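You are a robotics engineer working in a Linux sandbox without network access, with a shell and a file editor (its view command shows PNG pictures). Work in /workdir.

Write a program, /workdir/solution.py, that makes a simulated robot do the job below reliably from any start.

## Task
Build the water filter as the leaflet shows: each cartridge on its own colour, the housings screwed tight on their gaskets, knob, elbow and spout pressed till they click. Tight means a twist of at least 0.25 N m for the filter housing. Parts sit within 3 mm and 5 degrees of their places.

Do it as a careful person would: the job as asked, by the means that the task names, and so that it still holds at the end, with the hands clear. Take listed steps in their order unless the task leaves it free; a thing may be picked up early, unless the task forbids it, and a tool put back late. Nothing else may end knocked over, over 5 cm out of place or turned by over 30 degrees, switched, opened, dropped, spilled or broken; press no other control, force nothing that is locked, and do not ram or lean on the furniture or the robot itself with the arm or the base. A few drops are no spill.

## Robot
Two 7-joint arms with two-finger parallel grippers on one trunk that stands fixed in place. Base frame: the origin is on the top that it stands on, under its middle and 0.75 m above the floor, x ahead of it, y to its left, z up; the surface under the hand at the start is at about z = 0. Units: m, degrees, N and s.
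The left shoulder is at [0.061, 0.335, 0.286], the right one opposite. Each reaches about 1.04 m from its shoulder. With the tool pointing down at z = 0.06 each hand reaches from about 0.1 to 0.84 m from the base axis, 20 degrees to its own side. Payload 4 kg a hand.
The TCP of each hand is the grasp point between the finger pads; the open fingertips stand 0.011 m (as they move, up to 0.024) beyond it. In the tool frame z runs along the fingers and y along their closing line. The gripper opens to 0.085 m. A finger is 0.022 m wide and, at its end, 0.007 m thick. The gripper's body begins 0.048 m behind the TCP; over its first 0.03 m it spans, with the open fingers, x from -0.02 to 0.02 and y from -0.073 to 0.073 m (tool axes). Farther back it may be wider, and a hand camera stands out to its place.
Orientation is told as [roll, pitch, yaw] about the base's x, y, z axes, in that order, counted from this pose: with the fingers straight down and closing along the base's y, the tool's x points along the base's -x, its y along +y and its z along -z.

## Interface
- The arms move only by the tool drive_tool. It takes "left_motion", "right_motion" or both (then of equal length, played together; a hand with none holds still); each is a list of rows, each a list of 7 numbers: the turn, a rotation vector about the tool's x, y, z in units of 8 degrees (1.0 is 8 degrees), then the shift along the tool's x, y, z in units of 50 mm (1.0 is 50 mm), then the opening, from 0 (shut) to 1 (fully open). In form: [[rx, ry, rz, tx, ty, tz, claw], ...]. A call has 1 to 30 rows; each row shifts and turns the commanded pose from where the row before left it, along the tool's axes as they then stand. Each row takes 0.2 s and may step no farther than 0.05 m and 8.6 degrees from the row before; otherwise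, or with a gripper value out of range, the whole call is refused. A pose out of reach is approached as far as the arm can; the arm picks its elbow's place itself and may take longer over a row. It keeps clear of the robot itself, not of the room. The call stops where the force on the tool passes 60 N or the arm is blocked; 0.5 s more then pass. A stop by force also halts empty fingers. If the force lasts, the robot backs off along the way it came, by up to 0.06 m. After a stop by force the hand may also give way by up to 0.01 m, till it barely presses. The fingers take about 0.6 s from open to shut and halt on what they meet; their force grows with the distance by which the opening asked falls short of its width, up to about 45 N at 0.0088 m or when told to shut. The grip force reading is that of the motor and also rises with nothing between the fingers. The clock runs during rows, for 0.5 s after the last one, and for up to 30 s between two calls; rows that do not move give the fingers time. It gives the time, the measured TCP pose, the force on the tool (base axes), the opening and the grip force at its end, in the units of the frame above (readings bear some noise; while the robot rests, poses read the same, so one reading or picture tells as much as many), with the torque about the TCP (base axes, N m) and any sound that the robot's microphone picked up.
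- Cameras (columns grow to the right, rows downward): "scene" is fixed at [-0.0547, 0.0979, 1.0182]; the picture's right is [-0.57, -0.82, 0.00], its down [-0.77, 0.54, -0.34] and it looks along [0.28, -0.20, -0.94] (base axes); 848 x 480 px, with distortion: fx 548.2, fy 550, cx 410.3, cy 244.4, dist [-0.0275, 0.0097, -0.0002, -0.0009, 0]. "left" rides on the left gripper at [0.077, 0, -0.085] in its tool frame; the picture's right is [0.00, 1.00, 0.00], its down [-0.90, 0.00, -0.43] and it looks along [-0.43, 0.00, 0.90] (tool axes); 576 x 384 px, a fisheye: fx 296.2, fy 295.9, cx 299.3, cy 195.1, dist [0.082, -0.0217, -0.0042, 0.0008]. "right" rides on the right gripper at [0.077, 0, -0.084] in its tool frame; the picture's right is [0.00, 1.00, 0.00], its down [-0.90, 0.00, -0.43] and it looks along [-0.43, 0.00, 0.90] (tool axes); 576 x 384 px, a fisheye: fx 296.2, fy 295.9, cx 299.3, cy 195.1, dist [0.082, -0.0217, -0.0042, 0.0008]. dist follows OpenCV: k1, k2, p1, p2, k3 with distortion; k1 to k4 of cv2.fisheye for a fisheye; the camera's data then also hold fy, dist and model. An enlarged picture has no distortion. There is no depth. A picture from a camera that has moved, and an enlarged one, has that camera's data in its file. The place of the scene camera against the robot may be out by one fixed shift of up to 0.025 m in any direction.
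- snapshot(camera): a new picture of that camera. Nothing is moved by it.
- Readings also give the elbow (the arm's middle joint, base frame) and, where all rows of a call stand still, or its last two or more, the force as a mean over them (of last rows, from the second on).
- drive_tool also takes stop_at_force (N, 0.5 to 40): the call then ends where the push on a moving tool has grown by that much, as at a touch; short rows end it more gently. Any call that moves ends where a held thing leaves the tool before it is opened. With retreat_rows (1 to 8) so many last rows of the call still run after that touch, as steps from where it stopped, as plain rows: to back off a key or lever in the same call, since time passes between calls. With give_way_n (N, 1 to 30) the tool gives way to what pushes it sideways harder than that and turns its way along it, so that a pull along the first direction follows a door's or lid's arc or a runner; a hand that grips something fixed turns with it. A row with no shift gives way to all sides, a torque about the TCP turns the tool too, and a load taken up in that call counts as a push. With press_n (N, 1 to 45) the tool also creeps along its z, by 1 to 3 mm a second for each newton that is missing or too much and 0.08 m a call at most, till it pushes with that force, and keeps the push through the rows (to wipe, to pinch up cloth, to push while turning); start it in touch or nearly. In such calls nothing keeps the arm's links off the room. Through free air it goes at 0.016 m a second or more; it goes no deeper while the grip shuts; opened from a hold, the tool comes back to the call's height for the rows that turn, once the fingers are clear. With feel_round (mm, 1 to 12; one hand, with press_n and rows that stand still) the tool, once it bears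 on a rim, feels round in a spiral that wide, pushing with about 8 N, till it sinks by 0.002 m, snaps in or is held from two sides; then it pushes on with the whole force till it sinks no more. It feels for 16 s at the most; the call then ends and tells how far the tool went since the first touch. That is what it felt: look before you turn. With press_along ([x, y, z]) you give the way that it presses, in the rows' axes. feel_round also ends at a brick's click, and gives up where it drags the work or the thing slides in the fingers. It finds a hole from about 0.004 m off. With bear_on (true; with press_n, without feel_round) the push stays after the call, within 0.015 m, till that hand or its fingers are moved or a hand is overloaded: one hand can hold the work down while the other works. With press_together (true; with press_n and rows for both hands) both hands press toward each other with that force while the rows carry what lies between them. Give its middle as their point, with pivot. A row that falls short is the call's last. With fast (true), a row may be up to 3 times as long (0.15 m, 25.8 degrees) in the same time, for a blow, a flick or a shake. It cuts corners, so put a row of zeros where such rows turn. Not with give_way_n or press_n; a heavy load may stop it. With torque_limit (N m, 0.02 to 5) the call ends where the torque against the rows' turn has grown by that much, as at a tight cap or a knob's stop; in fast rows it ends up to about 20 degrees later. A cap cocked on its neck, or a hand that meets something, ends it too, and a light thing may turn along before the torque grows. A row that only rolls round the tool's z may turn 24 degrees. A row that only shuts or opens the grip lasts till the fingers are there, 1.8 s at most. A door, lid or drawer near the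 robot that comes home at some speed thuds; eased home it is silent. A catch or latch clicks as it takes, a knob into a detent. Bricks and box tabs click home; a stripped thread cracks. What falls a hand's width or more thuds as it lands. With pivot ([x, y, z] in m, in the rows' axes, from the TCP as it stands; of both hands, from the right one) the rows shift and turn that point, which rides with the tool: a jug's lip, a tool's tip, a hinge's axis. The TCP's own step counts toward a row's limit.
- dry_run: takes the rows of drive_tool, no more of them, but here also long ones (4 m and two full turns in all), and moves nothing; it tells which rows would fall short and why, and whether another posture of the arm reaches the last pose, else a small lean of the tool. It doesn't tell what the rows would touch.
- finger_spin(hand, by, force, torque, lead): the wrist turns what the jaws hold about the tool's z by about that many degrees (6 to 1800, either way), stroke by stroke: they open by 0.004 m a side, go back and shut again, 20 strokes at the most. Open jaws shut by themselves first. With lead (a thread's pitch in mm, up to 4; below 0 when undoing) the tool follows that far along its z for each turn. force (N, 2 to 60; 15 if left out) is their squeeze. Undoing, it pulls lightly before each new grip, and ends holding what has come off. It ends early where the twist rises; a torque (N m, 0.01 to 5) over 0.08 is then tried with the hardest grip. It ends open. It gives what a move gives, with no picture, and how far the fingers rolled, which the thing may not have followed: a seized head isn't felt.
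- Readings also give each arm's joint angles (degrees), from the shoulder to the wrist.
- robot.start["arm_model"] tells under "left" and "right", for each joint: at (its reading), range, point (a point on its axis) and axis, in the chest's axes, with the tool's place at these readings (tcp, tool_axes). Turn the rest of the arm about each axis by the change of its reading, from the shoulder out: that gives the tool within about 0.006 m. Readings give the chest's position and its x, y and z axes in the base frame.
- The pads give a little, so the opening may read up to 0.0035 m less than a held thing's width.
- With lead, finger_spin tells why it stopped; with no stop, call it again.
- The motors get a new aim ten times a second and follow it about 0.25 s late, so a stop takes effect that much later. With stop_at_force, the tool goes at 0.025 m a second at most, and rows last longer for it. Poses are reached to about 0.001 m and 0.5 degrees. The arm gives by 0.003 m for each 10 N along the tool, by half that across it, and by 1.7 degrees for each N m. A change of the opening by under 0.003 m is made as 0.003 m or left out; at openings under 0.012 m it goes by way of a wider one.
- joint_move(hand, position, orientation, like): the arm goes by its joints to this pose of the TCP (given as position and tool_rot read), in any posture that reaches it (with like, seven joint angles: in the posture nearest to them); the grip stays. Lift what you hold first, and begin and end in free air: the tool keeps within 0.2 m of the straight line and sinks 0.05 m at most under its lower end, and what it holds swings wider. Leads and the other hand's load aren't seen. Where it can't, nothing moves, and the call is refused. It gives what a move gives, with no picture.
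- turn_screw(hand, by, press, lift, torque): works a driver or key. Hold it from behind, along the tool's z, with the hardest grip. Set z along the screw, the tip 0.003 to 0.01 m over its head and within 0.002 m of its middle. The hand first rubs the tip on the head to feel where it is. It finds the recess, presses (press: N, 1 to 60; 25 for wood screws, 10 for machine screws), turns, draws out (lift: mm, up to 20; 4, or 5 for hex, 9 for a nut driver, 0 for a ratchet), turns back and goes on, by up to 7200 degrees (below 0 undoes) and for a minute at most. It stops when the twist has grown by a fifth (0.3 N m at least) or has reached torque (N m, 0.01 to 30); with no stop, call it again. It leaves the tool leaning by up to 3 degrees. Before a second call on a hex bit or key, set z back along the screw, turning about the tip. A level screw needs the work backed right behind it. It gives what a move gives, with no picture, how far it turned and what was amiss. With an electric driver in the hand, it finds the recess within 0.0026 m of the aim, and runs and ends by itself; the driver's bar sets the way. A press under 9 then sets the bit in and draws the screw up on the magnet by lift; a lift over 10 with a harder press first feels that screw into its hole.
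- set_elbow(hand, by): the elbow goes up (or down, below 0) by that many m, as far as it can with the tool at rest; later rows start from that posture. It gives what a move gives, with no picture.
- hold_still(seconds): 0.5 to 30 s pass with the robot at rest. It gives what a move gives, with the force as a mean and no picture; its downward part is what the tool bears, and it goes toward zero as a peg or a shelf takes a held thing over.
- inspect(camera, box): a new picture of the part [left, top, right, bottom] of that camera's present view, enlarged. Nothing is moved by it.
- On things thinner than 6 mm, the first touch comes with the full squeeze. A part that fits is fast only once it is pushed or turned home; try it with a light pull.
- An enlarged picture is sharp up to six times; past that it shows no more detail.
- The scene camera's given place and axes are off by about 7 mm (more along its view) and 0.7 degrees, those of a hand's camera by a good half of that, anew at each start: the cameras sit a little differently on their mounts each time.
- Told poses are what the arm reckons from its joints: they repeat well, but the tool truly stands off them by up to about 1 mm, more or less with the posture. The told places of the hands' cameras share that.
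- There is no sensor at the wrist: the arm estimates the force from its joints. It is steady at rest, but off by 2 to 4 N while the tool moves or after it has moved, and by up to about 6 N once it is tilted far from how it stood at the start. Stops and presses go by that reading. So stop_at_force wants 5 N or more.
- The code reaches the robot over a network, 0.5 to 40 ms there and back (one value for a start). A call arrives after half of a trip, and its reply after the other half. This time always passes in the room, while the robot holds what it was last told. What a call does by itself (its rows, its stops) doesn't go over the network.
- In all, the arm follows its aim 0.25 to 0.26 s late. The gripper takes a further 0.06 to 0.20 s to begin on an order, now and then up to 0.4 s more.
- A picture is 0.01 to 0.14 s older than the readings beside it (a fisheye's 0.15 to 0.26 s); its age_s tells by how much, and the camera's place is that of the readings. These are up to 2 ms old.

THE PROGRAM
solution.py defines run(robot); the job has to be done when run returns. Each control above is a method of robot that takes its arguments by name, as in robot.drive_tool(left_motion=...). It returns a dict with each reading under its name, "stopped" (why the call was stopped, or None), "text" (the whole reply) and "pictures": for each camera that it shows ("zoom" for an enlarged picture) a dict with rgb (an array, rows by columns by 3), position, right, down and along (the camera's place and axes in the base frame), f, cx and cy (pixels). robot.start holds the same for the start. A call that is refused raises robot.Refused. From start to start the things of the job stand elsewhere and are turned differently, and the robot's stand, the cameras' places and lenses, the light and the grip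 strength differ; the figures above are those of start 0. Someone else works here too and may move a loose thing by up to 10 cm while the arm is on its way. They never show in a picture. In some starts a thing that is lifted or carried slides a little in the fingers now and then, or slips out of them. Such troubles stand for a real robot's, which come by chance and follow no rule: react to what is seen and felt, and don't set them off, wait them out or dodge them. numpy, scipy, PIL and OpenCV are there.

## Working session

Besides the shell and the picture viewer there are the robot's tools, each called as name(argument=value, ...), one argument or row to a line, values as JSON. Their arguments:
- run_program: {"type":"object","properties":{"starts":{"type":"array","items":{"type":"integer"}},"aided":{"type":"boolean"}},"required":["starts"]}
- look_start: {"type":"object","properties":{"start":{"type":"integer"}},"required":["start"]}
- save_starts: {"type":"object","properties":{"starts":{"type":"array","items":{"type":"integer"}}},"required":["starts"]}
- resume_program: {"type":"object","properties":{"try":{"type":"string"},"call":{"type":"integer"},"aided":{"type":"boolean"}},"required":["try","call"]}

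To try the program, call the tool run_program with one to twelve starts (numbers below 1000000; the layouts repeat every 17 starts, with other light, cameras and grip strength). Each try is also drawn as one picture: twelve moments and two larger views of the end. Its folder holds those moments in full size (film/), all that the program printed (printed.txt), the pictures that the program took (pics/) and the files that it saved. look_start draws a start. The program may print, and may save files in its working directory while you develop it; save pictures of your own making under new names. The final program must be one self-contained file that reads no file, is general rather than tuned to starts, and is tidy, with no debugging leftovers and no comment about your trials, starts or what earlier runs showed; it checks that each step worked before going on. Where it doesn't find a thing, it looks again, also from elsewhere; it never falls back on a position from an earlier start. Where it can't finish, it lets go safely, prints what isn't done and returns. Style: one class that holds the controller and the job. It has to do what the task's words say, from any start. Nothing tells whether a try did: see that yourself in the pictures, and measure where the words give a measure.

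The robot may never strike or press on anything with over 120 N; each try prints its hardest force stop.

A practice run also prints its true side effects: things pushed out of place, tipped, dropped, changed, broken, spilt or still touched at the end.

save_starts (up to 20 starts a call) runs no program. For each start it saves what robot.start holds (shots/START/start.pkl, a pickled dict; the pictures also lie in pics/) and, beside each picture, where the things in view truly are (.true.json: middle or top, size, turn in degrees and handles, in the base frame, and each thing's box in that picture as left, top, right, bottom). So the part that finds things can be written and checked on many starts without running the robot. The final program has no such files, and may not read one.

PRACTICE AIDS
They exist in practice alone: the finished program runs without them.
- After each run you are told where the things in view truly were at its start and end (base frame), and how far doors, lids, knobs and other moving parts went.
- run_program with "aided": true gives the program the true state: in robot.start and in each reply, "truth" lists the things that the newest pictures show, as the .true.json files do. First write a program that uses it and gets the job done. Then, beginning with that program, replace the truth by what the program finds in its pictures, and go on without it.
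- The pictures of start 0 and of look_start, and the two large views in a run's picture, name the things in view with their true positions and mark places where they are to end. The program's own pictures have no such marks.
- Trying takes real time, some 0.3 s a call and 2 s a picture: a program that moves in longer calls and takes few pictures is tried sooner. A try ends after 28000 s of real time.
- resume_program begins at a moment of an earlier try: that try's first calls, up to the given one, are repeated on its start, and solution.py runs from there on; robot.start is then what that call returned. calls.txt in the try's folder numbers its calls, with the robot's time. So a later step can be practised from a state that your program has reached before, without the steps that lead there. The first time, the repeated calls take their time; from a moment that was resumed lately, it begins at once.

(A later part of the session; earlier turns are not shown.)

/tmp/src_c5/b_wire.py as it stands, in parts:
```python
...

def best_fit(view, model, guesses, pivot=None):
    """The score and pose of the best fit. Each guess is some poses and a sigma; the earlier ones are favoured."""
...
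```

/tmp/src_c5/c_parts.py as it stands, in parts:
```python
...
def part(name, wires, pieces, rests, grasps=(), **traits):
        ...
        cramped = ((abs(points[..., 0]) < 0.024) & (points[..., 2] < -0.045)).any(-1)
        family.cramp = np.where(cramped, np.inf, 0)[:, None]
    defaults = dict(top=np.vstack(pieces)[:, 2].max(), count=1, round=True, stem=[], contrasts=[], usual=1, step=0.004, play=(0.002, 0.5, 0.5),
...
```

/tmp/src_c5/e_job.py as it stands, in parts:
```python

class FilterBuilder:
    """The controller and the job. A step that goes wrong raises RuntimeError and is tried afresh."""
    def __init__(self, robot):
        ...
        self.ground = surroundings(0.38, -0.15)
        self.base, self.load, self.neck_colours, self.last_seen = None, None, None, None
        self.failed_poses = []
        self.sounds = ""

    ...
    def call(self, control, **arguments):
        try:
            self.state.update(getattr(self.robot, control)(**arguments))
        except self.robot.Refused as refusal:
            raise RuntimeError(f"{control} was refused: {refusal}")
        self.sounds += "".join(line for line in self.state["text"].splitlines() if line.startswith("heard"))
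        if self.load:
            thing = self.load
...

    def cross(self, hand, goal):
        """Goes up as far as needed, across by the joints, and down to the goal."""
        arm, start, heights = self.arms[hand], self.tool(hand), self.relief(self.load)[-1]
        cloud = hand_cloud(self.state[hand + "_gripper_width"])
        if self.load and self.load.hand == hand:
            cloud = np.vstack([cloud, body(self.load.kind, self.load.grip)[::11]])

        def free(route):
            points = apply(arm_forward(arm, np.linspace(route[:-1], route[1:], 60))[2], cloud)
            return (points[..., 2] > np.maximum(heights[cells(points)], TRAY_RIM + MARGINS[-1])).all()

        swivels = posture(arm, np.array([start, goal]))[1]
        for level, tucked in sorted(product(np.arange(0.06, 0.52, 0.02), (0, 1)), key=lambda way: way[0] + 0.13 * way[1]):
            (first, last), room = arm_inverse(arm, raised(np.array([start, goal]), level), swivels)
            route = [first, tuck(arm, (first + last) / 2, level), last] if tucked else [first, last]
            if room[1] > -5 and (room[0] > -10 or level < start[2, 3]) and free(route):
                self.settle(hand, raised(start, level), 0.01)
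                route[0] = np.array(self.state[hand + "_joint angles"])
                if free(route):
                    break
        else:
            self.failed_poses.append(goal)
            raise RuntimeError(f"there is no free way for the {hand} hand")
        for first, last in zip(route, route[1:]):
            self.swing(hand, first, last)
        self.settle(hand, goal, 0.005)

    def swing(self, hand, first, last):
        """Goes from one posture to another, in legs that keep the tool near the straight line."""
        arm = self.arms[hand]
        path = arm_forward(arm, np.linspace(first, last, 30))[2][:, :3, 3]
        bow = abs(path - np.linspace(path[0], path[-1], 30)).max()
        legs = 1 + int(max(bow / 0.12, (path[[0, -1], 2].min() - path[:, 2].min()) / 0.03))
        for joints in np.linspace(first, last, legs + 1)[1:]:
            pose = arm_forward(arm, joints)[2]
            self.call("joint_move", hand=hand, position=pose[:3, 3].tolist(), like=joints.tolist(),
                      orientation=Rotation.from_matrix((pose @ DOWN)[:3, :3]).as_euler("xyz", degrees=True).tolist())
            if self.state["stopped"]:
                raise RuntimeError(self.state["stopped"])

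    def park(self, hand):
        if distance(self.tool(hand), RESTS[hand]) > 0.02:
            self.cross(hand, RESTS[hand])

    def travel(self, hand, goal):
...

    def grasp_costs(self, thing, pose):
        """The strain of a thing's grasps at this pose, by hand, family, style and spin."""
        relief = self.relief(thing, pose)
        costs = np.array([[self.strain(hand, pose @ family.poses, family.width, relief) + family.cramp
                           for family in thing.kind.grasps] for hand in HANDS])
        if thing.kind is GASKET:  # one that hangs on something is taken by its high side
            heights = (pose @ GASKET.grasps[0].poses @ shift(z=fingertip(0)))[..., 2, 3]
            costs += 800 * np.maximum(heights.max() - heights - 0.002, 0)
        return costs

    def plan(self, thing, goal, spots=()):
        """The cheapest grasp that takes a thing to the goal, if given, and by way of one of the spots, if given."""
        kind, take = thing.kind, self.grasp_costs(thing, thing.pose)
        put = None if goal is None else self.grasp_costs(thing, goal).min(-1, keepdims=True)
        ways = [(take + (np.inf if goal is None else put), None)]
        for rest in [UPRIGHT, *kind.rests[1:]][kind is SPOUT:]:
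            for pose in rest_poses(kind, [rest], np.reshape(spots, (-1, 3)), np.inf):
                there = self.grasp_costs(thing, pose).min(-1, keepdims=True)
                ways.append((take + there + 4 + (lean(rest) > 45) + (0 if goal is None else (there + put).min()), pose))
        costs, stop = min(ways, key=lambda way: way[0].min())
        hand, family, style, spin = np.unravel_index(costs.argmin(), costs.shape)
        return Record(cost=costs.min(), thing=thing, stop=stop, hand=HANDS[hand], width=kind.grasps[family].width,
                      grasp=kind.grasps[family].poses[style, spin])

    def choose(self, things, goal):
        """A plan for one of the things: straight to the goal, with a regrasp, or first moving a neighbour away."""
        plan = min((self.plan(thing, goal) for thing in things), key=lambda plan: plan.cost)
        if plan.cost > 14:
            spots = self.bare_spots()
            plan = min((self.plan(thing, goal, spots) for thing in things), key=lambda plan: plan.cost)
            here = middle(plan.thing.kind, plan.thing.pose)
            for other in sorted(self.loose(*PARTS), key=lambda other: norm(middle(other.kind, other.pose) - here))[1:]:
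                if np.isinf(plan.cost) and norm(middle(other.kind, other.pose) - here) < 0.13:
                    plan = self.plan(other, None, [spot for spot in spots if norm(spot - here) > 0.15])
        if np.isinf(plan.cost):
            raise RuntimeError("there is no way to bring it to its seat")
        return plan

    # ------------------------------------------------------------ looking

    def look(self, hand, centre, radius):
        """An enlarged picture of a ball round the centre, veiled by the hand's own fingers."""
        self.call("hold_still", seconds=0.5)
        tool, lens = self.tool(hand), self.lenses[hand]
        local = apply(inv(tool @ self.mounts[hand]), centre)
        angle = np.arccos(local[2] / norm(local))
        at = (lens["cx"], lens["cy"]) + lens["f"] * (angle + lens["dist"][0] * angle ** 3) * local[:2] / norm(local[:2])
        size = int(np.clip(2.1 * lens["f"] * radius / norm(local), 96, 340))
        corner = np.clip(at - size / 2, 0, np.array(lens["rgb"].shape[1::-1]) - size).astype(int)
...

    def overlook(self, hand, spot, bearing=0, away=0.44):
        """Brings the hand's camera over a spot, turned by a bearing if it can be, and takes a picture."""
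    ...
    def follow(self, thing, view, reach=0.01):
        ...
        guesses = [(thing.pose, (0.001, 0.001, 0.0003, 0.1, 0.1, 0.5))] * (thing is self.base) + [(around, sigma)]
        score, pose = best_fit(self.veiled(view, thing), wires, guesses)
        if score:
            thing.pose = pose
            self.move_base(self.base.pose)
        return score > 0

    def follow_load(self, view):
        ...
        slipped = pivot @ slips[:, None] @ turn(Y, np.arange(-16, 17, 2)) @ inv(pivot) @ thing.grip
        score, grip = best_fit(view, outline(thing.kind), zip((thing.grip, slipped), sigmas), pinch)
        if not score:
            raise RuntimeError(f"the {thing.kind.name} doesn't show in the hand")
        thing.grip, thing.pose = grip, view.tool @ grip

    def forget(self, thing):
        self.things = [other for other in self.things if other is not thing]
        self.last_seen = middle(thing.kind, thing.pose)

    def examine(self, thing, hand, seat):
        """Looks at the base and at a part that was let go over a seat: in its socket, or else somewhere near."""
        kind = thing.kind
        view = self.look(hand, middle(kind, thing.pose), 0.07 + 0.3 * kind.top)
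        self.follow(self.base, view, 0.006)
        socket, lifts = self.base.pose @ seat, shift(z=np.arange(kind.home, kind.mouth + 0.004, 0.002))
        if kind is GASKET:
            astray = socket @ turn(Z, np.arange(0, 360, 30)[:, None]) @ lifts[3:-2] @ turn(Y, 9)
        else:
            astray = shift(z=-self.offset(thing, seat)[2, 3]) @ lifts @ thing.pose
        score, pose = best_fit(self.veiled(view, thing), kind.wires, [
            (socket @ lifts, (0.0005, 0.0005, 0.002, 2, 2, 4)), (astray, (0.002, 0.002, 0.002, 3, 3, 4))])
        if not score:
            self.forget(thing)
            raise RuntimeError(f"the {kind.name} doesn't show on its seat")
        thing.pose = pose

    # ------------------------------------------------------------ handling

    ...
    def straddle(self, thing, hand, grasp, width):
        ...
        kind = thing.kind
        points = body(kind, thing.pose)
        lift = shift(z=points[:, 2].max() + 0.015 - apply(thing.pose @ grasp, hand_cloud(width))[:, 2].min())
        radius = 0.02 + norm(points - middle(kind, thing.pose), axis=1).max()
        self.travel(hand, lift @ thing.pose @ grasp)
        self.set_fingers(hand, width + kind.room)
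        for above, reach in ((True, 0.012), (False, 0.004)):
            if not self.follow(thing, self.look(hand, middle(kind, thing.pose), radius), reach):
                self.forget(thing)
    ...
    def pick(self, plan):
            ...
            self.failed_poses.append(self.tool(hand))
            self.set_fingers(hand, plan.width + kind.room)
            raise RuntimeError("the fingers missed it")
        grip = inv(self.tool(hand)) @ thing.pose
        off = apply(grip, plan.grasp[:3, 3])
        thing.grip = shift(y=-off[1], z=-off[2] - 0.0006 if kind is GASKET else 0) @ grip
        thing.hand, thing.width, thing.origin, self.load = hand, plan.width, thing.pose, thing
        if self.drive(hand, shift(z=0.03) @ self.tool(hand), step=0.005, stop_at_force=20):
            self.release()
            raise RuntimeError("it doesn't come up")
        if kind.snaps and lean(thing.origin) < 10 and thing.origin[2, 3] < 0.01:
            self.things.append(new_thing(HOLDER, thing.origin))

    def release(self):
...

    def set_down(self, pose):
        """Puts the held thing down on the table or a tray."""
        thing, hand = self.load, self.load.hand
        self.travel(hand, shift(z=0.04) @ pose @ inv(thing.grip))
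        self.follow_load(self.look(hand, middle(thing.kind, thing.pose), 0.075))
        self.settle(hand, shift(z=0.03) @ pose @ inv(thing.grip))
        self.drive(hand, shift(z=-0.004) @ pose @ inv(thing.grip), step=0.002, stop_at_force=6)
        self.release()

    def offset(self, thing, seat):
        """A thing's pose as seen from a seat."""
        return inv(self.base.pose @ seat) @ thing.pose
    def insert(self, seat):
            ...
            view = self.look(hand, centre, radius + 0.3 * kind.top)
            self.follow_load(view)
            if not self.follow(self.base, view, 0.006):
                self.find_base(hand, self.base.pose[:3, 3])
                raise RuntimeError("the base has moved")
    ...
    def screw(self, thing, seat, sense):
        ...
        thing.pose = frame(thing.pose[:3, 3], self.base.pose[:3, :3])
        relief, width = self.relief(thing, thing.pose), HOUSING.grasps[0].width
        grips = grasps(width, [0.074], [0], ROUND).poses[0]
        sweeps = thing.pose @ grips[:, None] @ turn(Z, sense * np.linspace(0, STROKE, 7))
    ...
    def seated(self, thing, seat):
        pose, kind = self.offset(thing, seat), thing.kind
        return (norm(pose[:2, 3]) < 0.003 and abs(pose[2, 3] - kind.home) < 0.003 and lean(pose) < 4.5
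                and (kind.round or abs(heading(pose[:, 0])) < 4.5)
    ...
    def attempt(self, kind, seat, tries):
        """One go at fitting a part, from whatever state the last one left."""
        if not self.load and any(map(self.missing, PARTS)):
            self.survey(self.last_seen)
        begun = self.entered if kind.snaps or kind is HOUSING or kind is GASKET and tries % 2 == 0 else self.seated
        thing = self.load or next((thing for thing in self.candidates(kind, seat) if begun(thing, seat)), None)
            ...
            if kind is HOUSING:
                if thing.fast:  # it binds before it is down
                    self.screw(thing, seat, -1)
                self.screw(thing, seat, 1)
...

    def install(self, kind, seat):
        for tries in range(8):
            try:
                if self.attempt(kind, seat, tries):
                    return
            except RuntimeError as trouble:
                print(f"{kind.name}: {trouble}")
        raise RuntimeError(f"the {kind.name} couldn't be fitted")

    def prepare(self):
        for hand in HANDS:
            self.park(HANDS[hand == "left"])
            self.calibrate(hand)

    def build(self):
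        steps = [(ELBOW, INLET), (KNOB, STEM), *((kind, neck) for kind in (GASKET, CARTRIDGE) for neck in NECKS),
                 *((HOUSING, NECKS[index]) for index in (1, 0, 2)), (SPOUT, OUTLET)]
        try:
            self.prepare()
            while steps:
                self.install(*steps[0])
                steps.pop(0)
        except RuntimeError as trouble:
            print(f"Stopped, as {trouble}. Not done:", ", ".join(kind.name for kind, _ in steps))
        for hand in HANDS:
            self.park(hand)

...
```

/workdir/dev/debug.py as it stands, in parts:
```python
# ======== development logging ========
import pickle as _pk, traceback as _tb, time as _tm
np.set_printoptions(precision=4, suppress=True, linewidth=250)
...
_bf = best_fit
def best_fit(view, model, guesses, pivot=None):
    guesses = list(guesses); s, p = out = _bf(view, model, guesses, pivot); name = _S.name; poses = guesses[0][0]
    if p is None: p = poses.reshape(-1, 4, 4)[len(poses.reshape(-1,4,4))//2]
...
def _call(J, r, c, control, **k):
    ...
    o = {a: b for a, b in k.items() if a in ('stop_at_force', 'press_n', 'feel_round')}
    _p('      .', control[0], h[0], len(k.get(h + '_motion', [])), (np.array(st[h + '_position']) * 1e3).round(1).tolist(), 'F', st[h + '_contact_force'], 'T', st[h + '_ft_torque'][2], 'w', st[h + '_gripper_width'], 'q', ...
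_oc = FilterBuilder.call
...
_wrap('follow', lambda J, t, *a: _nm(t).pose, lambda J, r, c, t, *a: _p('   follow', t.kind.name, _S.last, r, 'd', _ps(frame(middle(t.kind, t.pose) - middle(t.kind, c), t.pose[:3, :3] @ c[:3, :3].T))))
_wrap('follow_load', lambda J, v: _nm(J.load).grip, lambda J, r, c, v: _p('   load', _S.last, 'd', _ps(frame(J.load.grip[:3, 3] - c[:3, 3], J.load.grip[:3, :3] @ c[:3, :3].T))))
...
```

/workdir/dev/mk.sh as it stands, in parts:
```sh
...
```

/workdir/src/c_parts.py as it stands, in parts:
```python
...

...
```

View /workdir/pics/a.png

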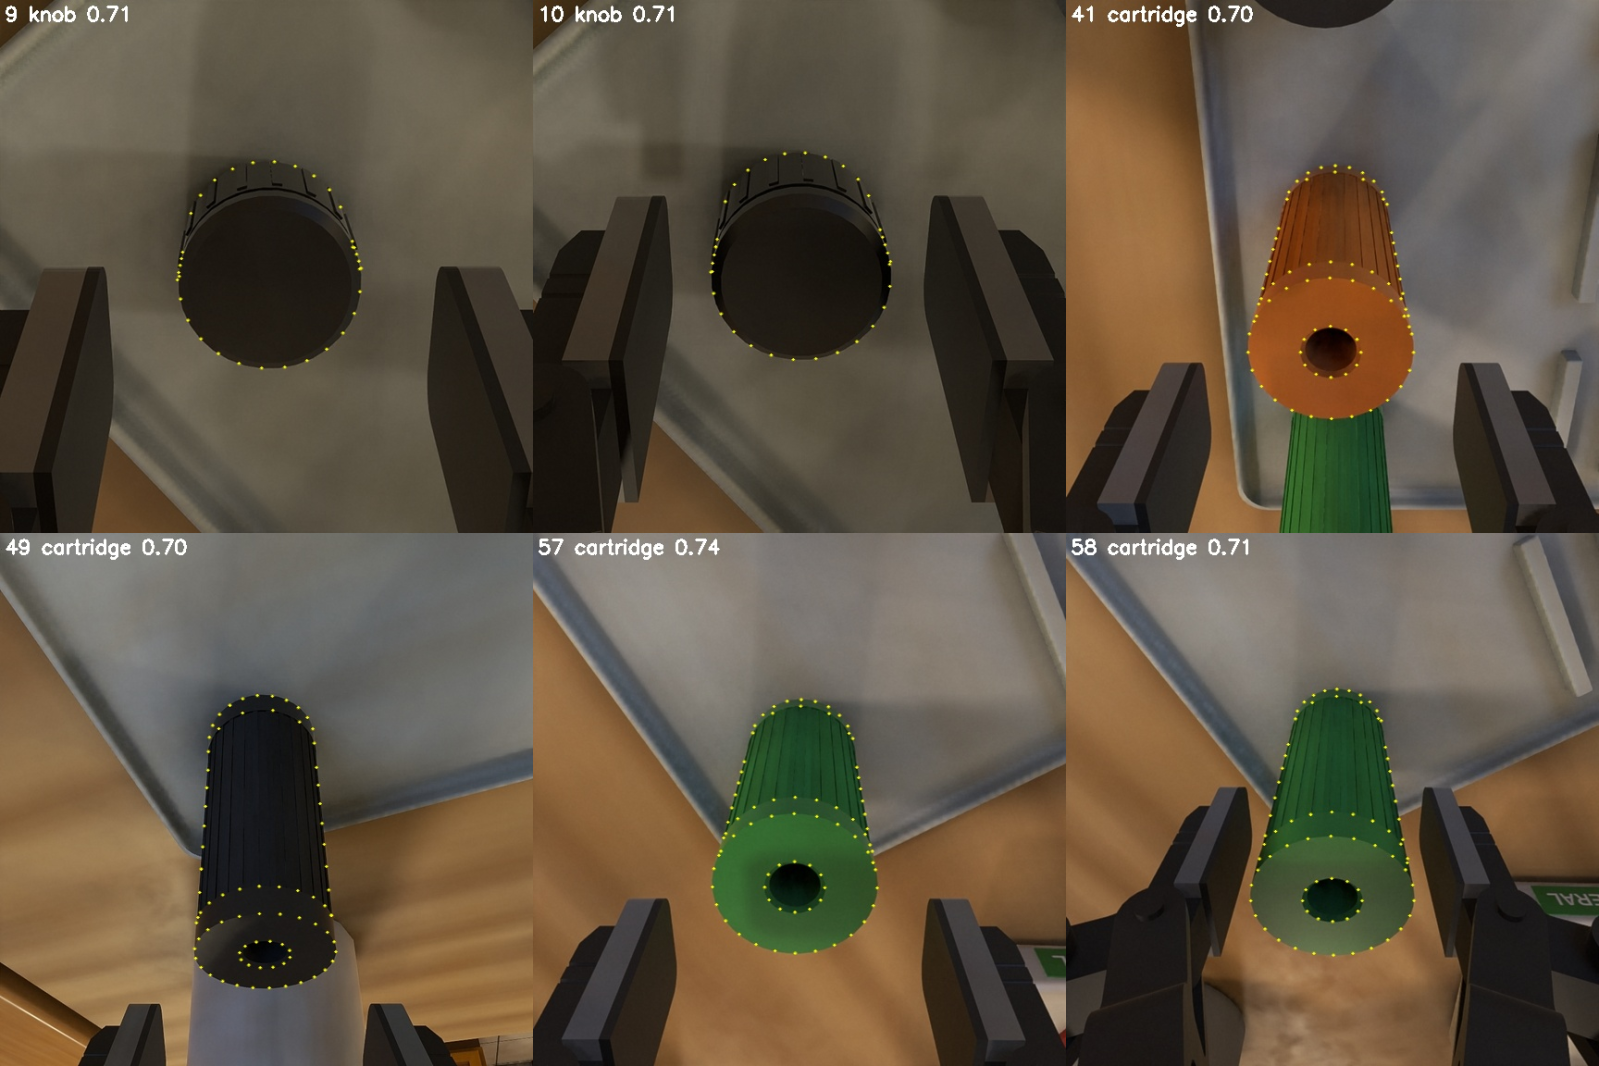

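```bash
cd /workdir; cat > /tmp/e.py <<'E'
import sys,re; sys.path.insert(0,'/workdir/dev')
from ed import sub
def swap(path,name,new):
    s=open(path).read(); m=re.search(r'^( *)def %s\(.*?(?=^\1def |^ *# ------|^def |^[A-Z]|\Z)'%name,s,re.S|re.M); assert m,name
    tail=re.search(r'\n+\Z',m.group(0)).group(0)
    open(path,'w').write(s[:m.start()]+new.strip('\n')+tail+s[m.end():])
open('/workdir/dev/ed.py','a').write('''def swap(path,name,new):
    s=open(path).read(); m=re.search(r'^( *)def %s\\(.*?(?=^\\1def |^ *# ------|^def |^[A-Z]|\\Z)'%name,s,re.S|re.M); assert m,name
    tail=re.search(r'\\n+\\Z',m.group(0)).group(0)
    open(path,'w').write(s[:m.start()]+(new.strip('\\n')+tail if new else '')+s[m.end():])
''')
J='src/e_job.py'
sub('src/c_parts.py','lying(0.0105, (Y, 92.5), (Y, -92.5))','lying(0.011, (Y, 92), (Y, -92))')
swap('src/b_wire.py','best_fit','''
def best_fit(views, model, guesses, pivot=None):
    """The score and pose of the best fit. Each guess is some poses and a sigma; the earlier ones are favoured."""
    best = 0, None
    for poses, sigma in guesses if len(model) > 8 else ():
        poses = poses.reshape(-1, 4, 4)
        pose = refine(views, model, poses[match(views, model, poses, 0.002, share=0.3).argmax()], sigma, 0.002, pivot)
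        score = match(views, model, pose, 0.001, share=0.3)[0]
        if score > max(best[0] + 0.08, SHOWS):
            best = score, pose
    return best
''')
sub(J,
'best_fit(self.veiled(view, thing), wires, guesses)','best_fit([self.veiled(view, thing)], wires, guesses)',
'best_fit(view, outline(thing.kind)','best_fit([view], outline(thing.kind)',
'best_fit(self.veiled(view, thing), kind.wires, [','best_fit([self.veiled(view, thing)], kind.wires, [',
'''        self.base, self.load, self.neck_colours, self.last_seen = None, None, None, None
        self.failed_poses = []
''','''        self.base, self.load, self.neck_colours = None, None, None
        self.steps, self.lost, self.failed_poses = list(STEPS), [], []
        self.troubles = RuntimeError, robot.Refused
''',
'''        try:
            self.state.update(getattr(self.robot, control)(**arguments))
        except self.robot.Refused as refusal:
            raise RuntimeError(f"{control} was refused: {refusal}")
''','''        self.state.update(getattr(self.robot, control)(**arguments))
''',
'family.cramp','family.cost',
'''        self.last_seen = middle(thing.kind, thing.pose)
''','''        self.lost.append(thing)
''',
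'''        if kind.snaps and lean(thing.origin) < 10 and thing.origin[2, 3] < 0.01:
            self.things.append(new_thing(HOLDER, thing.origin))
''','''        if kind.stem and lean(thing.origin) < 10 and thing.origin[2, 3] < 0.01:
            holder = apply(thing.origin, HOLDER)
            np.maximum.at(self.ground, cells(holder), holder[:, 2])
''',
'''thing.origin, self.load = hand, plan.width, thing.pose, thing
''','''thing.origin, thing.misses, self.load = hand, plan.width, thing.pose, 0, thing
''',
'''            self.set_fingers(hand, plan.width + kind.room)
            raise RuntimeError("the fingers missed it")''','''            self.set_fingers(hand, plan.width + kind.room)
            self.forget(thing)
            raise RuntimeError("the fingers missed it")''',
'''            if not self.follow(self.base, view, 0.006):
''','''            if not self.follow(self.base, view, 0.006) and in_picture(view, apply(self.base.pose @ seat, DECK * Z)):
''',
'''class FilterBuilder:''','''STEPS = [(ELBOW, INLET), (KNOB, STEM), *((kind, neck) for kind in (GASKET, CARTRIDGE) for neck in NECKS),
         *((HOUSING, NECKS[index]) for index in (1, 0, 2)), (SPOUT, OUTLET)]


class FilterBuilder:''',
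'''        return (norm(pose[:2, 3]) < 0.003 and''','''        return (norm(pose[:2, 3]) < (0.005 if thing.fast else 0.003) and''')
swap(J,'cross','''
    def cross(self, hand, goal):
        """Goes up as far as needed, across by the joints, and down to the goal."""
        arm, start = self.arms[hand], self.tool(hand)
        cloud = hand_cloud(self.state[hand + "_gripper_width"])
        if self.load and self.load.hand == hand:
            cloud = np.vstack([cloud, body(self.load.kind, self.load.grip)[::11]])

        def free(route, heights):
            points = apply(arm_forward(arm, np.linspace(route[:-1], route[1:], 60))[2], cloud)
            return (points[..., 2] > np.maximum(heights[cells(points)], TRAY_RIM + MARGINS[-1])).all()

        swivels = posture(arm, np.array([start, goal]))[1]
        ways = sorted(product(np.arange(0.06, 0.52, 0.02), (0, 0.45, 0.3)), key=lambda way: way[0] + 0.13 * (way[1] > 0))
        for heights, (level, reach) in product(self.relief(self.load)[:0:-1], ways):
            (first, last), room = arm_inverse(arm, raised(np.array([start, goal]), level), swivels)
            route = [first, tuck(arm, (first + last) / 2, reach, level), last] if reach else [first, last]
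            if room[1] > -5 and (room[0] > -10 or level < start[2, 3]) and free(route, heights):
                self.settle(hand, raised(start, level), 0.01)
                route[0] = np.array(self.state[hand + "_joint angles"])
                if free(route, heights):
                    break
        else:
            self.failed_poses.append(goal)
            raise RuntimeError(f"there is no free way for the {hand} hand")
        for first, last in zip(route, route[1:]):
            self.swing(hand, first, last)
        self.settle(hand, goal, 0.005)
''')
swap(J,'swing','''
    def swing(self, hand, first, last):
        """Goes from one posture to another; by halves, if the move is far, strays from its line or is refused."""
        poses = arm_forward(self.arms[hand], np.linspace(first, last, 30))[2]
        path, span = poses[:, :3, 3], abs(last - first).max()
        bow, sag = abs(path - np.linspace(path[0], path[-1], 30)).max(), path[[0, -1], 2].min() - path[:, 2].min()
        if bow < 0.12 and sag < 0.03 and span < 120:
            angles = Rotation.from_matrix((poses[-1] @ DOWN)[:3, :3]).as_euler("xyz", degrees=True)
            with suppress(self.robot.Refused if span > 15 else ()):
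                self.call("joint_move", hand=hand, position=path[-1].tolist(), orientation=angles.tolist(),
                          like=last.tolist())
                if self.state["stopped"]:
                    raise RuntimeError(self.state["stopped"])
                return
        self.swing(hand, first, (first + last) / 2)
        self.swing(hand, (first + last) / 2, last)
''')
swap(J,'plan','''
    def plan(self, thing, goal, spots=()):
        """The cheapest grasp that takes a thing to the goal, if given, and by way of one of the spots, if given."""
        kind, take, heights = thing.kind, self.grasp_costs(thing, thing.pose), self.relief(thing)[1]
        put = None if goal is None else self.grasp_costs(thing, goal).min(-1, keepdims=True)
        ways = [(take + (np.inf if goal is None else put), None)]
        for rest in kind.rests[kind.propped:]:
            if min(costs.min() for costs, _ in ways) > (14 if lean(rest) else 0):
                for pose in rest_poses(kind, [rest], np.reshape(spots, (-1, 3)), np.inf):
                    if heights[cells(body(kind, pose))].max() < 0:
                        there = self.grasp_costs(thing, pose).min(-1, keepdims=True)
                        onward = 0 if goal is None else (there + put).min()
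                        ways.append((take + there + onward + (8 if lean(rest) else 1), pose))
        costs, stop = min(ways, key=lambda way: way[0].min())
        hand, style, spin = np.unravel_index(costs.argmin(), costs.shape)
        return Record(cost=costs.min(), thing=thing, stop=stop, hand=HANDS[hand], width=kind.widths[style],
                      grasp=kind.grasps[style, spin])
''')
swap(J,'grasp_costs','''
    def grasp_costs(self, thing, pose):
        """The strain of a thing's grasps at this pose, by hand, style and spin."""
        kind, relief = thing.kind, self.relief(thing, pose)
        costs = np.zeros((2, *kind.grasps.shape[:2])) + kind.drawbacks[:, None]
        for index, width in product(range(2), set(kind.widths)):
            styles = kind.widths == width
            costs[index, styles] += self.strain(HANDS[index], pose @ kind.grasps[styles], width, relief)
        if kind is GASKET:  # one that hangs on something is taken by its high side
            heights = (pose @ kind.grasps @ shift(z=fingertip(0)))[..., 2, 3]
            costs += 800 * np.maximum(heights.max() - heights - 0.002, 0)
        return costs
''')
swap(J,'choose','''
    def choose(self, things, goal):
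        """A plan for one of the things: straight to the goal, with a regrasp, or first moving a neighbour away."""
        plan = min((self.plan(thing, goal) for thing in things), key=lambda plan: plan.cost)
        if plan.cost > 6:
            plan = min((self.plan(thing, goal, self.vacant_spots(thing)) for thing in things), key=lambda plan: plan.cost)
        if plan.cost > 25:
            spots = self.bare_spots()
            plan = min(plan, *(self.plan(thing, goal, spots) for thing in things), key=lambda plan: plan.cost)
            here = middle(plan.thing.kind, plan.thing.pose)
            for other in sorted(self.loose(*PARTS), key=lambda other: norm(middle(other.kind, other.pose) - here))[1:]:
                if np.isinf(plan.cost) and norm(middle(other.kind, other.pose) - here) < 0.13:
                    plan = self.plan(other, None, [spot for spot in spots if norm(spot - here) > 0.15])
        if np.isinf(plan.cost):
            raise RuntimeError("there is no way to bring it to its seat")
        return plan

    def vacant_spots(self, thing):
        """Places known to be flat: where cartridges and housings have been, and where the thing itself lies."""
        places = [(other.kind, other.origin) for other in self.things
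                  if other.seat is not None and (other.kind is CARTRIDGE or other.kind is HOUSING)]
        places += [(thing.kind, thing.pose)] * int(not thing.kind.propped or lean(thing.pose) > 30)
        return [footing(kind, pose) for kind, pose in places if abs(wrap(4 * lean(pose))) < 12]
''')
swap(J,'overlook','''
    def overlook(self, hand, spot, bearing=0, away=0.44, subject=None):
        """Brings the hand's camera over a spot, turned by a bearing if it can be, and takes a picture."""
        aside = np.array([0, 25, -25, 50, -50, 90, -90])[:, None]
        tools = turn(Z, heading(spot - self.arms[hand].shoulder) + 180 + bearing + aside) @ turn(
            Y, np.array([11, 0, 25, -12, 40])) @ DOWN
        tools[..., :3, 3] = spot - apply(tools, self.mounts[hand][:3, 3] + away * np.array([-0.29, 0, 0.957]))
        cost = self.strain(hand, tools, FULL_OPENING, self.relief(self.load)) + abs(aside) / 25 + np.arange(5) / 4
        if not np.isfinite(cost.min()):
            return None
        self.travel(hand, tools.reshape(-1, 4, 4)[cost.argmin()])
        if not self.load:
            self.set_fingers(hand, FULL_OPENING)
        if subject:
            return self.look(hand, middle(subject.kind, subject.pose), subject.kind.radius + 0.025)
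        return self.look(hand, spot, 0.48 * away)
''')
swap(J,'detect','''
    def sightings(self, views, kind, rests):
        """Where the newest view seems to show a part, resting in one of these ways or in its socket; the best first."""
        places = lattice((-0.12, -0.9, TRAY_FLOOR), (0.66, 0.6, TRAY_FLOOR), kind.step)
        places = places[in_picture(views[-1], places) & (self.ground[cells(places)] < 0.06)]
        places[(abs(apply(inv(self.base.pose), places)[:, :2]) < (0.14, 0.065)).all(1), 2] = DECK
        places[:, 2] += self.base.pose[2, 3]
        shown = [self.veiled(view) for view in views]
        found = [entry for rest in rests for entry in search(shown, kind, rest_poses(kind, [rest], places, kind.step))
                 if not clashes(kind, entry[1], self.things)]
        if self.lost and kind is self.steps[0][0]:
            found += search(shown, kind, self.base.pose @ self.steps[0][1] @ lifts(kind))[:1]
        return [pose for score, pose in sorted(found, key=lambda entry: -entry[0]) if score > kind.sure]

    def note(self, kind, pose, view):
        thing = new_thing(kind, pose)
        thing.colour = colour_at(view, apply(pose, np.outer(np.linspace(0.01, 0.06, 9), Z)))
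        self.things.append(thing)
        return thing

    def detect(self, views):
        """Notes the parts that show in the newest view as they are laid out."""
        for kind in PARTS:
            for rest in kind.rests[:kind.usual]:
                for pose in self.sightings(views, kind, [rest]) if self.missing(kind) else ():
                    if self.missing(kind) and not clashes(kind, pose, self.loose(kind)):
                        self.note(kind, pose, views[-1])

    def recover(self, views, doubts):
        """Forgets the parts that are gone from their places in the newest view, and looks there for fallen ones.

        A place is passed over where a part was supposed, and not found, as many times as doubts.
        """
        for thing in self.loose(*PARTS):
            shown = [self.veiled(views[-1], thing)]
            in_sight = match(shown, thing.kind.wires, thing.pose, 0, lambda view, points: 1)[0] > 0.9
            if in_sight and likeness(shown, thing.kind, thing.pose) < 0.12:
                self.forget(thing)
        for kind in filter(self.missing, PARTS):
            for pose in self.sightings(views, kind, kind.rests)[:5]:
                errors = sum(thing.kind is kind and distance(thing.pose, pose) < 0.012 for thing in self.lost)
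                if self.missing(kind) and errors < doubts and not clashes(kind, pose, self.loose(kind)):
                    self.locate(self.note(kind, pose, views[-1]), views[-1])

    def locate(self, thing, view):
        """Measures a fallen thing from two sides, as it may lean on something."""
        kind, centre = thing.kind, middle(thing.kind, thing.pose)
        views = (self.overlook(nearer_hand(centre), centre + aside * Y, 0, 0.27, thing) for aside in (0.07, -0.07))
        views = [self.veiled(near, thing) for near in views if near] or [self.veiled(view, thing)]
        ray, tilts = view.camera[:3, 3] - centre, np.arange(-25, 26, 5)
        places = centre + np.outer(np.arange(-0.008, 0.025, 0.004), ray / ray[2])
        poses = shift(*places.T)[:, None, None] @ turn(X, tilts)[:, None] @ turn(Y, tilts) @ shift(*-centre) @ thing.pose
        score, pose = best_fit(views, outline(kind, thing.pose), [(thing.pose, (0.003, 0.003, 0.003, 2, 2, 5)),
                                                                  (poses, (0.003, 0.003, 0.003, 5, 5, 5))])
        if score and likeness(views, kind, pose) > 0.8 * kind.sure:
            thing.pose = pose
        else:
            self.forget(thing)
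''')
swap(J,'survey','''
    def survey(self):
        """Looks for all missing parts, beginning where the last one was lost."""
        stations = STATIONS
        if self.lost:
            near = middle(self.lost[-1].kind, self.lost[-1].pose) * (1, 1, 0)
            stations = [near, *STATIONS[np.argsort(norm(STATIONS - near, axis=1))]]
        for doubts, bearing in enumerate((0, 70, -70), 2):
            views = []
            for spot in stations:
                view = any(map(self.missing, PARTS)) and self.overlook(nearer_hand(spot), spot, bearing)
                if view:
                    views.append(view)
                    if self.lost or bearing:
                        self.recover(views, doubts)
                    else:
                        self.detect(views)
        if any(map(self.missing, PARTS)):
            raise RuntimeError("not found: " + ", ".join(kind.name for kind in PARTS if self.missing(kind)))
''')
swap(J,'examine','''
    def examine(self, thing, hand, seat):
        """Looks at the base and at a part that was let go over a seat: in its socket, or else somewhere near."""
        kind = thing.kind
        view = self.look(hand, middle(kind, thing.pose), 0.07 + 0.3 * kind.top)
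        self.follow(self.base, view, 0.006)
        socket = self.base.pose @ seat
        if kind is GASKET:
            astray = socket @ turn(Z, np.arange(0, 360, 30)[:, None]) @ lifts(kind)[3:-2] @ turn(Y, 9)
        else:
            astray = shift(z=-self.offset(thing, seat)[2, 3]) @ lifts(kind) @ thing.pose
        score, pose = best_fit([self.veiled(view, thing)], kind.wires, [
            (socket @ lifts(kind), (0.0005, 0.0005, 0.002, 2, 2, 4)), (astray, (0.002, 0.002, 0.002, 3, 3, 4))])
        if not score:
            self.forget(thing)
            raise RuntimeError(f"the {kind.name} doesn't show on its seat")
        thing.pose = pose
''')
swap(J,'set_down','''
    def set_down(self, pose):
        """Puts the held thing down on the table or a tray."""
        thing, hand = self.load, self.load.hand
        self.travel(hand, shift(z=0.03) @ pose @ inv(thing.grip))
        self.follow_load(self.look(hand, middle(thing.kind, thing.pose), thing.kind.radius + 0.02))
        self.settle(hand, shift(z=0.025) @ pose @ inv(thing.grip))
        self.lower(hand, shift(z=0.004) @ pose @ inv(thing.grip))
        self.drive(hand, shift(z=-0.002) @ pose @ inv(thing.grip), step=0.001, stop_at_force=6)
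        self.release()
''')
sub(J,'''        radius = 0.02 + norm(points - middle(kind, thing.pose), axis=1).max()
''','',
'''self.look(hand, middle(kind, thing.pose), radius), reach)''','''self.look(hand, middle(kind, thing.pose), kind.radius + 0.02), reach)''',
'''        points = body(kind, thing.pose)
        lift = shift(z=points[:, 2].max() + 0.015 - apply(thing.pose @ grasp, hand_cloud(width))[:, 2].min())
''','''        top = body(kind, thing.pose)[:, 2].max()
        lift = shift(z=top + 0.015 - apply(thing.pose @ grasp, hand_cloud(width))[:, 2].min())
''',
'''        if not score:
            raise RuntimeError(f"the {thing.kind.name} doesn't show in the hand")
        thing.grip, thing.pose = grip, view.tool @ grip
''','''        if score:
            thing.grip, thing.pose = grip, view.tool @ grip
        return score > 0
''',
'''            self.follow_load(view)
''','''            if not self.follow_load(view):
                raise RuntimeError(f"the {kind.name} doesn't show in the hand")
''',
'HOUSING.grasps[0].width','HOUSING.widths[0]',
'grips = grasps(width, [0.074], [0], ROUND).poses[0]','grips = grasps(width, [0.074], [0], ROUND)[0].poses',
'''        if not self.load and any(map(self.missing, PARTS)):
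            self.survey(self.last_seen)
''','''        if self.load and self.load.misses > 1:
            self.set_down(self.load.origin)
        if not self.load:
            self.survey()
''',
'''                if thing.fast:  # it binds before it is down
''','''                if thing.fast and self.offset(thing, seat)[2, 3] > kind.home + 0.003:  # it binds before it is down
''')
swap(J,'install','''
    def install(self, kind, seat):
        for tries in range(10):
            try:
                if self.attempt(kind, seat, tries):
                    return
            except self.troubles as trouble:
                print(f"{kind.name}: {trouble}")
                if self.load:
                    self.load.misses += 1
        raise RuntimeError(f"the {kind.name} couldn't be fitted")
''')
swap(J,'prepare','''
    def prepare(self, hand):
        for _ in range(3):
            try:
                self.park(HANDS[hand == "left"])
                return self.calibrate(hand)
            except self.troubles as trouble:
                print(f"{hand} camera: {trouble}")
        raise RuntimeError(f"the {hand} camera couldn't be set up")

    def withdraw(self):
        """Puts back what is still held, or else puts it down where it is, and takes both hands clear."""
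        with suppress(*self.troubles):
            if self.load:
                self.set_down(self.load.origin)
        with suppress(*self.troubles):
            if self.load:
                down = shift(z=-footing(self.load.kind, self.load.pose)[2])
                self.drive(self.load.hand, down @ self.tool(self.load.hand), step=0.005, stop_at_force=8)
                self.release()
        for hand in HANDS:
            with suppress(*self.troubles):
                self.park(hand)
''')
swap(J,'build','''
    def build(self):
        try:
            for hand in HANDS:
                self.prepare(hand)
            while self.steps:
                self.install(*self.steps[0])
                self.steps.pop(0)
        except RuntimeError as trouble:
            print(f"Stopped, as {trouble}. Not done:", ", ".join(kind.name for kind, _ in self.steps))
        self.withdraw()
''')
P='src/c_parts.py'
swap(P,'grasps','''
def grasps(width, lows, pitches, spins, offset=0.0, dip=None):
    """Styles of grasp, each a row of tool poses in a part's frame. The pads end at the height low.

    A round part may be put down in another spin than it was taken in; for others each spin is a style of its own.
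    A dip makes them grasps for a fallen part: the pads then reach only so far past its axis.
    """
    styles = []
    for low, pitch, row in product(lows, pitches, [spins] if spins is ROUND else spins[:, None]):
        sin, cos = abs(np.sin(np.radians(pitch))), np.cos(np.radians(pitch))
        back = np.sign(pitch) * (0.008 * sin + 0.011 * abs(cos) - dip) if dip else 0
        poses = (shift(y=offset, z=low + 0.008 * cos + 0.011 * sin) @ turn(Z, row) @ shift(x=back) @ turn(Y, pitch)
                 @ DOWN @ shift(z=0.008 - fingertip(width)))
        styles.append(Record(width=width, poses=poses, drawback=0.5 if dip else 0))
    return styles
''')
swap(P,'part','''
def part(name, wires, pieces, rests, styles=(), **traits):
    """A kind of part.

    The first usual of its rests are how it is laid out; if it is propped, the first one needs a holder or rack.
    It is searched for on a grid of this step, is taken for found above the score sure, and upright it may stray
    by play in height and tilt. The open fingers leave room, the shut ones are asked to squeeze. Hover, mouth and
    home are heights of its foot over its seat: where it is lined up, where it enters and where it ends.
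    """
    points = np.vstack(pieces)
    in_hand = [apply(inv(style.poses[0]), points) for style in styles]
    styles = [style for style, held in zip(styles, in_hand) if held[abs(held[:, 0]) < 0.024, 2].min() > -0.045]
    poses, widths, drawbacks = (np.array([getattr(style, key) for style in styles])
                                for key in ("poses", "width", "drawback"))
    defaults = dict(count=1, round=True, stem=[], contrasts=[], usual=1, propped=False, step=0.004,
                    play=(0.002, 0.5, 0.5), room=FINGER_ROOM, squeeze=0, hover=0.08, mouth=RIM, home=DECK, snaps=False)
    return Record(name=name, wires=wires, pieces=pieces, rests=rests, grasps=poses, widths=widths, drawbacks=drawbacks,
                  top=points[:, 2].max(), radius=norm(points - (points.min(0) + points.max(0)) / 2, axis=1).max(),
                  **{**defaults, **traits})
''')
s=open(P).read()
s=s.replace('''    grasps=[grasps(0.018, [0.021], np.arange(-54, 55, 3), ACROSS),
            grasps(0.0346, [0.021], np.arange(-54, 55, 3), ALONG, offset=0.0083),
            grasps(0.018, [0.019], SLANTS, ACROSS, dip=0.007),
            grasps(0.0346, [0.018]''','''    styles=[*grasps(0.018, [0.021], np.arange(-54, 55, 3), ACROSS),
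            *grasps(0.0346, [0.021], np.arange(-54, 55, 3), ALONG, offset=0.0083),
            *grasps(0.018, [0.019], SLANTS, ACROSS, dip=0.007),
            *grasps(0.0346, [0.018]''')
s=s.replace('grasps=[Record(width=0.0065, poses=turn(Z, ROUND[None])','styles=[Record(width=0.0065, poses=turn(Z, ROUND)').replace('DOWN, cost=0)])','DOWN, drawback=0)])')
s=s.replace('grasps=[grasps(','styles=[*grasps(').replace('ROUND), grasps(','ROUND), *grasps(').replace('            grasps(0.009','            *grasps(0.009')
s=s.replace('def clashes(kind','''def lifts(kind):
    """A part's poses in its socket, from all the way in to just outside."""
    return shift(z=np.arange(kind.home, kind.mouth + 0.004, 0.002))


def clashes(kind''')
open(P,'w').write(s)
E
python3 /tmp/e.py && sed -i '/^STEPS=/d; /HOLDER/d' dev/sim.py && cat src/[a-e]_*.py > /tmp/all.py && python3 -m pyflakes /tmp/all.py; awk 'length>120{print FILENAME": "FNR}' src/*.py; python3 -c "
import runpy; G=runpy.run_path('/tmp/all.py')
for k in G['PARTS']: print(k.name,k.grasps.shape,k.radius)"
```

```text
src/c_parts.py: 70
src/e_job.py: 96
src/e_job.py: 147
src/e_job.py: 211
src/e_job.py: 342
src/e_job.py: 620
src/e_job.py: 685
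housing (88, 36, 4, 4) 0.057801384066473706
gasket (1, 36, 4, 4) 0.028539446385660677
cartridge (57, 36, 4, 4) 0.0459619407771256
knob (61, 36, 4, 4) 0.0170293863659264
elbow (316, 1, 4, 4) 0.02735415873317986
spout (188, 1, 4, 4) 0.07707916012238025
python3.13: No module named pyflakes
```

```bash
cd /workdir; cat > /tmp/e.py <<'E'
import sys,re; sys.path.insert(0,'/workdir/dev')
from ed import sub,swap
D='dev/debug.py'
sub(D,'''def best_fit(view, model, guesses, pivot=None):
    guesses = list(guesses); s, p = out = _bf(view, model, guesses, pivot);''','''def best_fit(views, model, guesses, pivot=None):
    view = views[-1]; guesses = list(guesses); s, p = out = _bf(views, model, guesses, pivot);''',
"(st['stopped'] or '').replace('stopped in ','').replace('the force on the tool changed by as much as was asked; the commanded pose now','touch')[:70]","_re.sub('the force on the tool changed by as much.*', 'touch', (st['stopped'] or '').replace('stopped in ',''))[:200]",
'import pickle as _pk,','import re as _re, base64 as _b64, zlib as _zl, pickle as _pk,',
"_p('   load', _S.last, 'd'","_p('   load', _S.last, r, 'd'")
s=open(D).read()
s=re.sub(r"_wrap\('detect'.*\n","""_wrap('note', after=lambda J, t, c, k, p, v: _p('  found', k.name, middle(k, p), 'lean %d' % lean(p), '%.2f' % likeness([J.veiled(v, t)], k, p), t.colour if k is CARTRIDGE else '', 'pic', v.pic))
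_wrap('locate', lambda J, t, v: _nm(t).pose, lambda J, r, c, t, v: _p('   locate', _S.last, any(t is o for o in J.things), middle(t.kind, t.pose), 'lean %.0f' % lean(t.pose), 'd', _ps(frame(middle(t.kind, t.pose) - middle(t.kind, c), t.pose[:3, :3] @ c[:3, :3].T))))
_wrap('forget', lambda J, t: _p('   forget', t.kind.name, middle(t.kind, t.pose)))
_wrap('bare_spots', after=lambda J, r, c: _p('   bare spots', np.round(r, 2).tolist()))
""",s)
s=s.replace("'survey', ","")
s=s[:s.index('def run(robot):')]+'''_KINDS = {k.name: k for k in PARTS}
class _Pick(_pk.Pickler):
    def persistent_id(s, o): return next((n for n, k in [*_KINDS.items(), *enumerate([*NECKS, INLET, STEM, OUTLET])] if k is o), None) if isinstance(o, (Record, np.ndarray)) else None
    def reducer_override(s, o): return NotImplemented
class _Unp(_pk.Unpickler):
    def persistent_load(s, n): return _KINDS[n] if isinstance(n, str) else [*NECKS, INLET, STEM, OUTLET][n]
def _dump(J, *a):
    import io
    d = {k: v for k, v in vars(J).items() if k not in ('robot', 'troubles', 'install')}
    d['state'] = {k: v for k, v in J.state.items() if k != 'pictures'}; d['lenses'] = {h: {**l, 'rgb': np.zeros(l['rgb'].shape[:2], bool)} for h, l in J.lenses.items()}
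    con = [(t, t.kind) for t in J.things if t is J.base]
    for t, k in con: t.kind = Record(**{**vars(k), 'contrasts': len(k.contrasts)})
    b = io.BytesIO(); _Pick(b).dump(d)
    for t, k in con: t.kind = k
    _S.states[J.state['time_s']] = _zl.compress(b.getvalue())
_S.states = {}; _wrap('attempt', _dump)
def _drop(J):
    t = J.load; _S.drop = None; _p('** DROP', t.kind.name, middle(t.kind, t.pose)); J.set_fingers(t.hand, t.width + max(t.kind.room, .012))
    J.forget(t); J.release(); raise RuntimeError('dropped')
def _picked(J, r, c, plan):
    t = plan.thing; _S.drop = None
    if not getattr(t, 'dropped', 0) and _S.dropped.count(len(J.steps)) < 1 and _S.rng.random() < DROP.get(t.kind.name, 0):
        _S.drop = _S.rng.choice(['mid', 'mid', 'mid', 'mid', 'hover', 'low']); _S.dropped.append(len(J.steps))
_S.drop = None; _S.dropped = []; _wrap('pick', after=_picked)
_sw = FilterBuilder.swing
def _swing(J, hand, a, b):
    if _S.drop == 'mid' and J.load and J.load.hand == hand:
        _S.drop = None; _sw(J, hand, a, a + (b - a) * _S.rng.uniform(.03, 1)); _drop(J)
    _sw(J, hand, a, b)
FilterBuilder.swing = _swing
_wrap('lower', lambda J, *a: J.load and _S.drop == 'hover' and _drop(J), lambda J, *a: J.load and _S.drop == 'low' and _drop(J))
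def run(robot):
    if STATE:
        import io
        J = _S.job = FilterBuilder.__new__(FilterBuilder); vars(J).update(_Unp(io.BytesIO(_zl.decompress(_b64.b64decode(STATE)))).load())
        J.robot, J.troubles = robot, (RuntimeError, robot.Refused); J.prepare = lambda h: None; J.base.kind.contrasts = BASE.contrasts[:J.base.kind.contrasts]
        _p('resumed', robot.start.get('time_s')); J.steps = J.steps[:NSTEPS]
    else: J = _S.job = FilterBuilder(robot)
    _S.rng = np.random.default_rng(int(abs(sum(J.state['left_joint angles']) + 7 * sum(J.state['right_position'])) * 1e4) + SEED)
    inst = J.install
    def install(k, s):
        if ONLY and k.name not in ONLY: return
        try: inst(k, s)
        except RuntimeError as e:
            if not DROP: raise
            print('FAILED', e); J.withdraw()
            for q in PARTS: q.count -= J.missing(q)
    J.install = install
    try: J.build()
    except Exception: _p(_tb.format_exc()); _print('crashed')
    _p('END cpu %d' % _tm.process_time())
    _pk.dump(_S.fits, open('fits.pkl', 'wb')); _pk.dump(_S.states, open('states.pkl', 'wb'))
'''
open(D,'w').write(s)
open('dev/mk.sh','w').write('''#!/bin/bash
# dev/mk.sh final | [DROP="dict(elbow=1)"] [SEED=n] [FROM="run time"] [NSTEPS=n] dev/mk.sh [only kinds...]
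cd /workdir
if [ "$1" = final ]; then cat src/[a-e]_*.py > solution.py; else (cat src/[a-e]_*.py dev/debug.py; echo "ONLY='$*'.split(); DROP=${DROP:-dict()}; SEED=${SEED:-0}; NSTEPS=${NSTEPS:-99}"
python3 - $FROM <<'P'
import sys,pickle,base64
if len(sys.argv)<3: print('STATE=None')
else:
    S=pickle.load(open(f'runs/{sys.argv[1]}/states.pkl','rb')); t=min(S,key=lambda t:abs(t-float(sys.argv[2])))
    print('STATE=%r'%base64.b64encode(S[t]))
    L=[l.split() for l in open(f'runs/{sys.argv[1]}/calls.txt') if l[0].isdigit()]
    print('state at',t,'calls',[l for l in L if abs(float(l[1])-t)<.3],file=sys.stderr)
P
) > solution.py; fi
python3 -c "import runpy,os;os.chdir('/tmp');runpy.run_path('/workdir/solution.py')"
''')
E
python3 /tmp/e.py; dev/mk.sh; cat > /tmp/rt.py <<'E'
def one(s,seed):
    rng=np.random.default_rng(100*seed+s); J=world(s,rng); out=[]; J.bare_spots=lambda: out.append('BARE') or []
    for kind,seat in STEPS:
        goal=J.base.pose@seat@shift(z=kind.mouth if kind is GASKET else kind.home)
        c=J.loose(kind)
        if kind in (GASKET,CARTRIDGE):
            seat_it(J,c[0],seat); continue
        for go in range(3):
            t0=time.process_time()
            try: p=J.choose(c,goal)
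            except RuntimeError as e: out.append('!!'+str(e)); t=c[0]; break
            t=p.thing; msg=''; t0=time.process_time()-t0
            try:
                mock_pick(J,p); tilt=180-lean(J.tool(p.hand)); n=len(J.robot.log)
                if p.stop is None: pose=J.base.pose@seat@shift(z=kind.hover)@J.best_spin(goal)
                else: pose=shift(z=.03)@p.stop@J.best_spin(p.stop)
                tool=pose@inv(t.grip); J.travel(p.hand,tool); L=J.robot.log[n:]
                top=max(arm_forward(J.arms[h],b)[2][2,3] for h,a,b in L)
                msg='%d>%d top %.2f'%(tilt,180-lean(tool),top)+(' via %.2f %.2f l%d'%(*p.stop[:2,3],lean(p.stop)) if p.stop is not None else '')
                if p.stop is not None: J.drive(p.hand,shift(z=-.03)@tool); t.pose=shift(z=-.03)@pose
            except RuntimeError as e: msg='!!'+str(e)
            J.load=None
            if p.cost>4 or go or '!!' in msg: out.append('[%s %s %.1f %s %ds]'%(kind.name[:2],p.hand[0],p.cost,msg,t0))
            if p.stop is None: break
        seat_it(J,t,seat); J.load=None
        for h in HANDS: J.state.update(J.robot.put(h,RESTS[h],arm_inverse(J.arms[h],RESTS[h])[0]))
    print(s,seed,*out,flush=True)
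for s in range(17): one(s,int(sys.argv[1]))
E
cp /tmp/rt.py dev/rt.py; cat dev/sim.py /tmp/rt.py > /tmp/rt2.py; time (OMP_NUM_THREADS=1 dev/r.sh /tmp/rt2.py 0)
```

```text
0 0
1 0 [el r 8.1 20>21 top 0.16 0s] [ho r 5.9 42>48 top 0.26 0s] [ho r 7.7 27>63 top 0.24 via 0.19 0.12 l0 2s] [ho r 0.8 16>16 top 0.26 0s] [sp r 5.9 33>33 top 0.20 0s]
2 0 [ho r 8.9 22>80 top 0.22 9s] [ho r 12.2 14>14 top 0.23 via 0.16 0.14 l89 8s] [ho r 3.8 26>63 top 0.30 0s]
3 0 [ho r 4.7 50>39 top 0.28 0s]
4 0 [ho r 4.9 27>64 top 0.24 0s] [ho r 5.1 33>55 top 0.23 0s]
5 0 [ho r 4.8 42>48 top 0.24 0s]
6 0 [ho r 4.3 50>39 top 0.30 1s] [ho r 5.8 42>48 top 0.40 0s]
7 0 [ho r 12.5 31>79 top 0.26 2s]
8 0 [ho r 4.5 33>55 top 0.28 0s] [ho r 13.9 31>79 top 0.44 2s]
9 0 [ho r 6.1 50>39 top 0.40 2s]
10 0 [ho r 5.7 25>64 top 0.21 0s] [ho r 6.5 14>80 top 0.26 1s]
11 0 [el r 6.9 15>15 top 0.14 0s] [ho r 7.1 26>72 top 0.24 3s] [ho r 7.6 57>31 top 0.28 1s]
12 0 [ho r 11.8 34>72 top 0.30 3s] [ho r 12.2 31>79 top 0.40 via 0.24 0.17 l0 1s] [ho r 0.0 0>0 top 0.26 0s]
13 0 [ho r 5.2 34>55 top 0.26 0s]
14 0 [el r 10.7 42>42 top 0.31 0s] [ho r 5.6 33>56 top 0.22 0s] [ho r 8.7 22>80 top 0.26 1s]
15 0 [ho r 5.1 41>48 top 0.26 0s] [ho r 5.3 26>63 top 0.28 0s]
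16 0 [ho r 5.4 50>39 top 0.39 0s] [ho l 7.5 32>64 top 0.24 1s]
real	2m22.912s
user	2m19.409s
sys	0m2.814s
```

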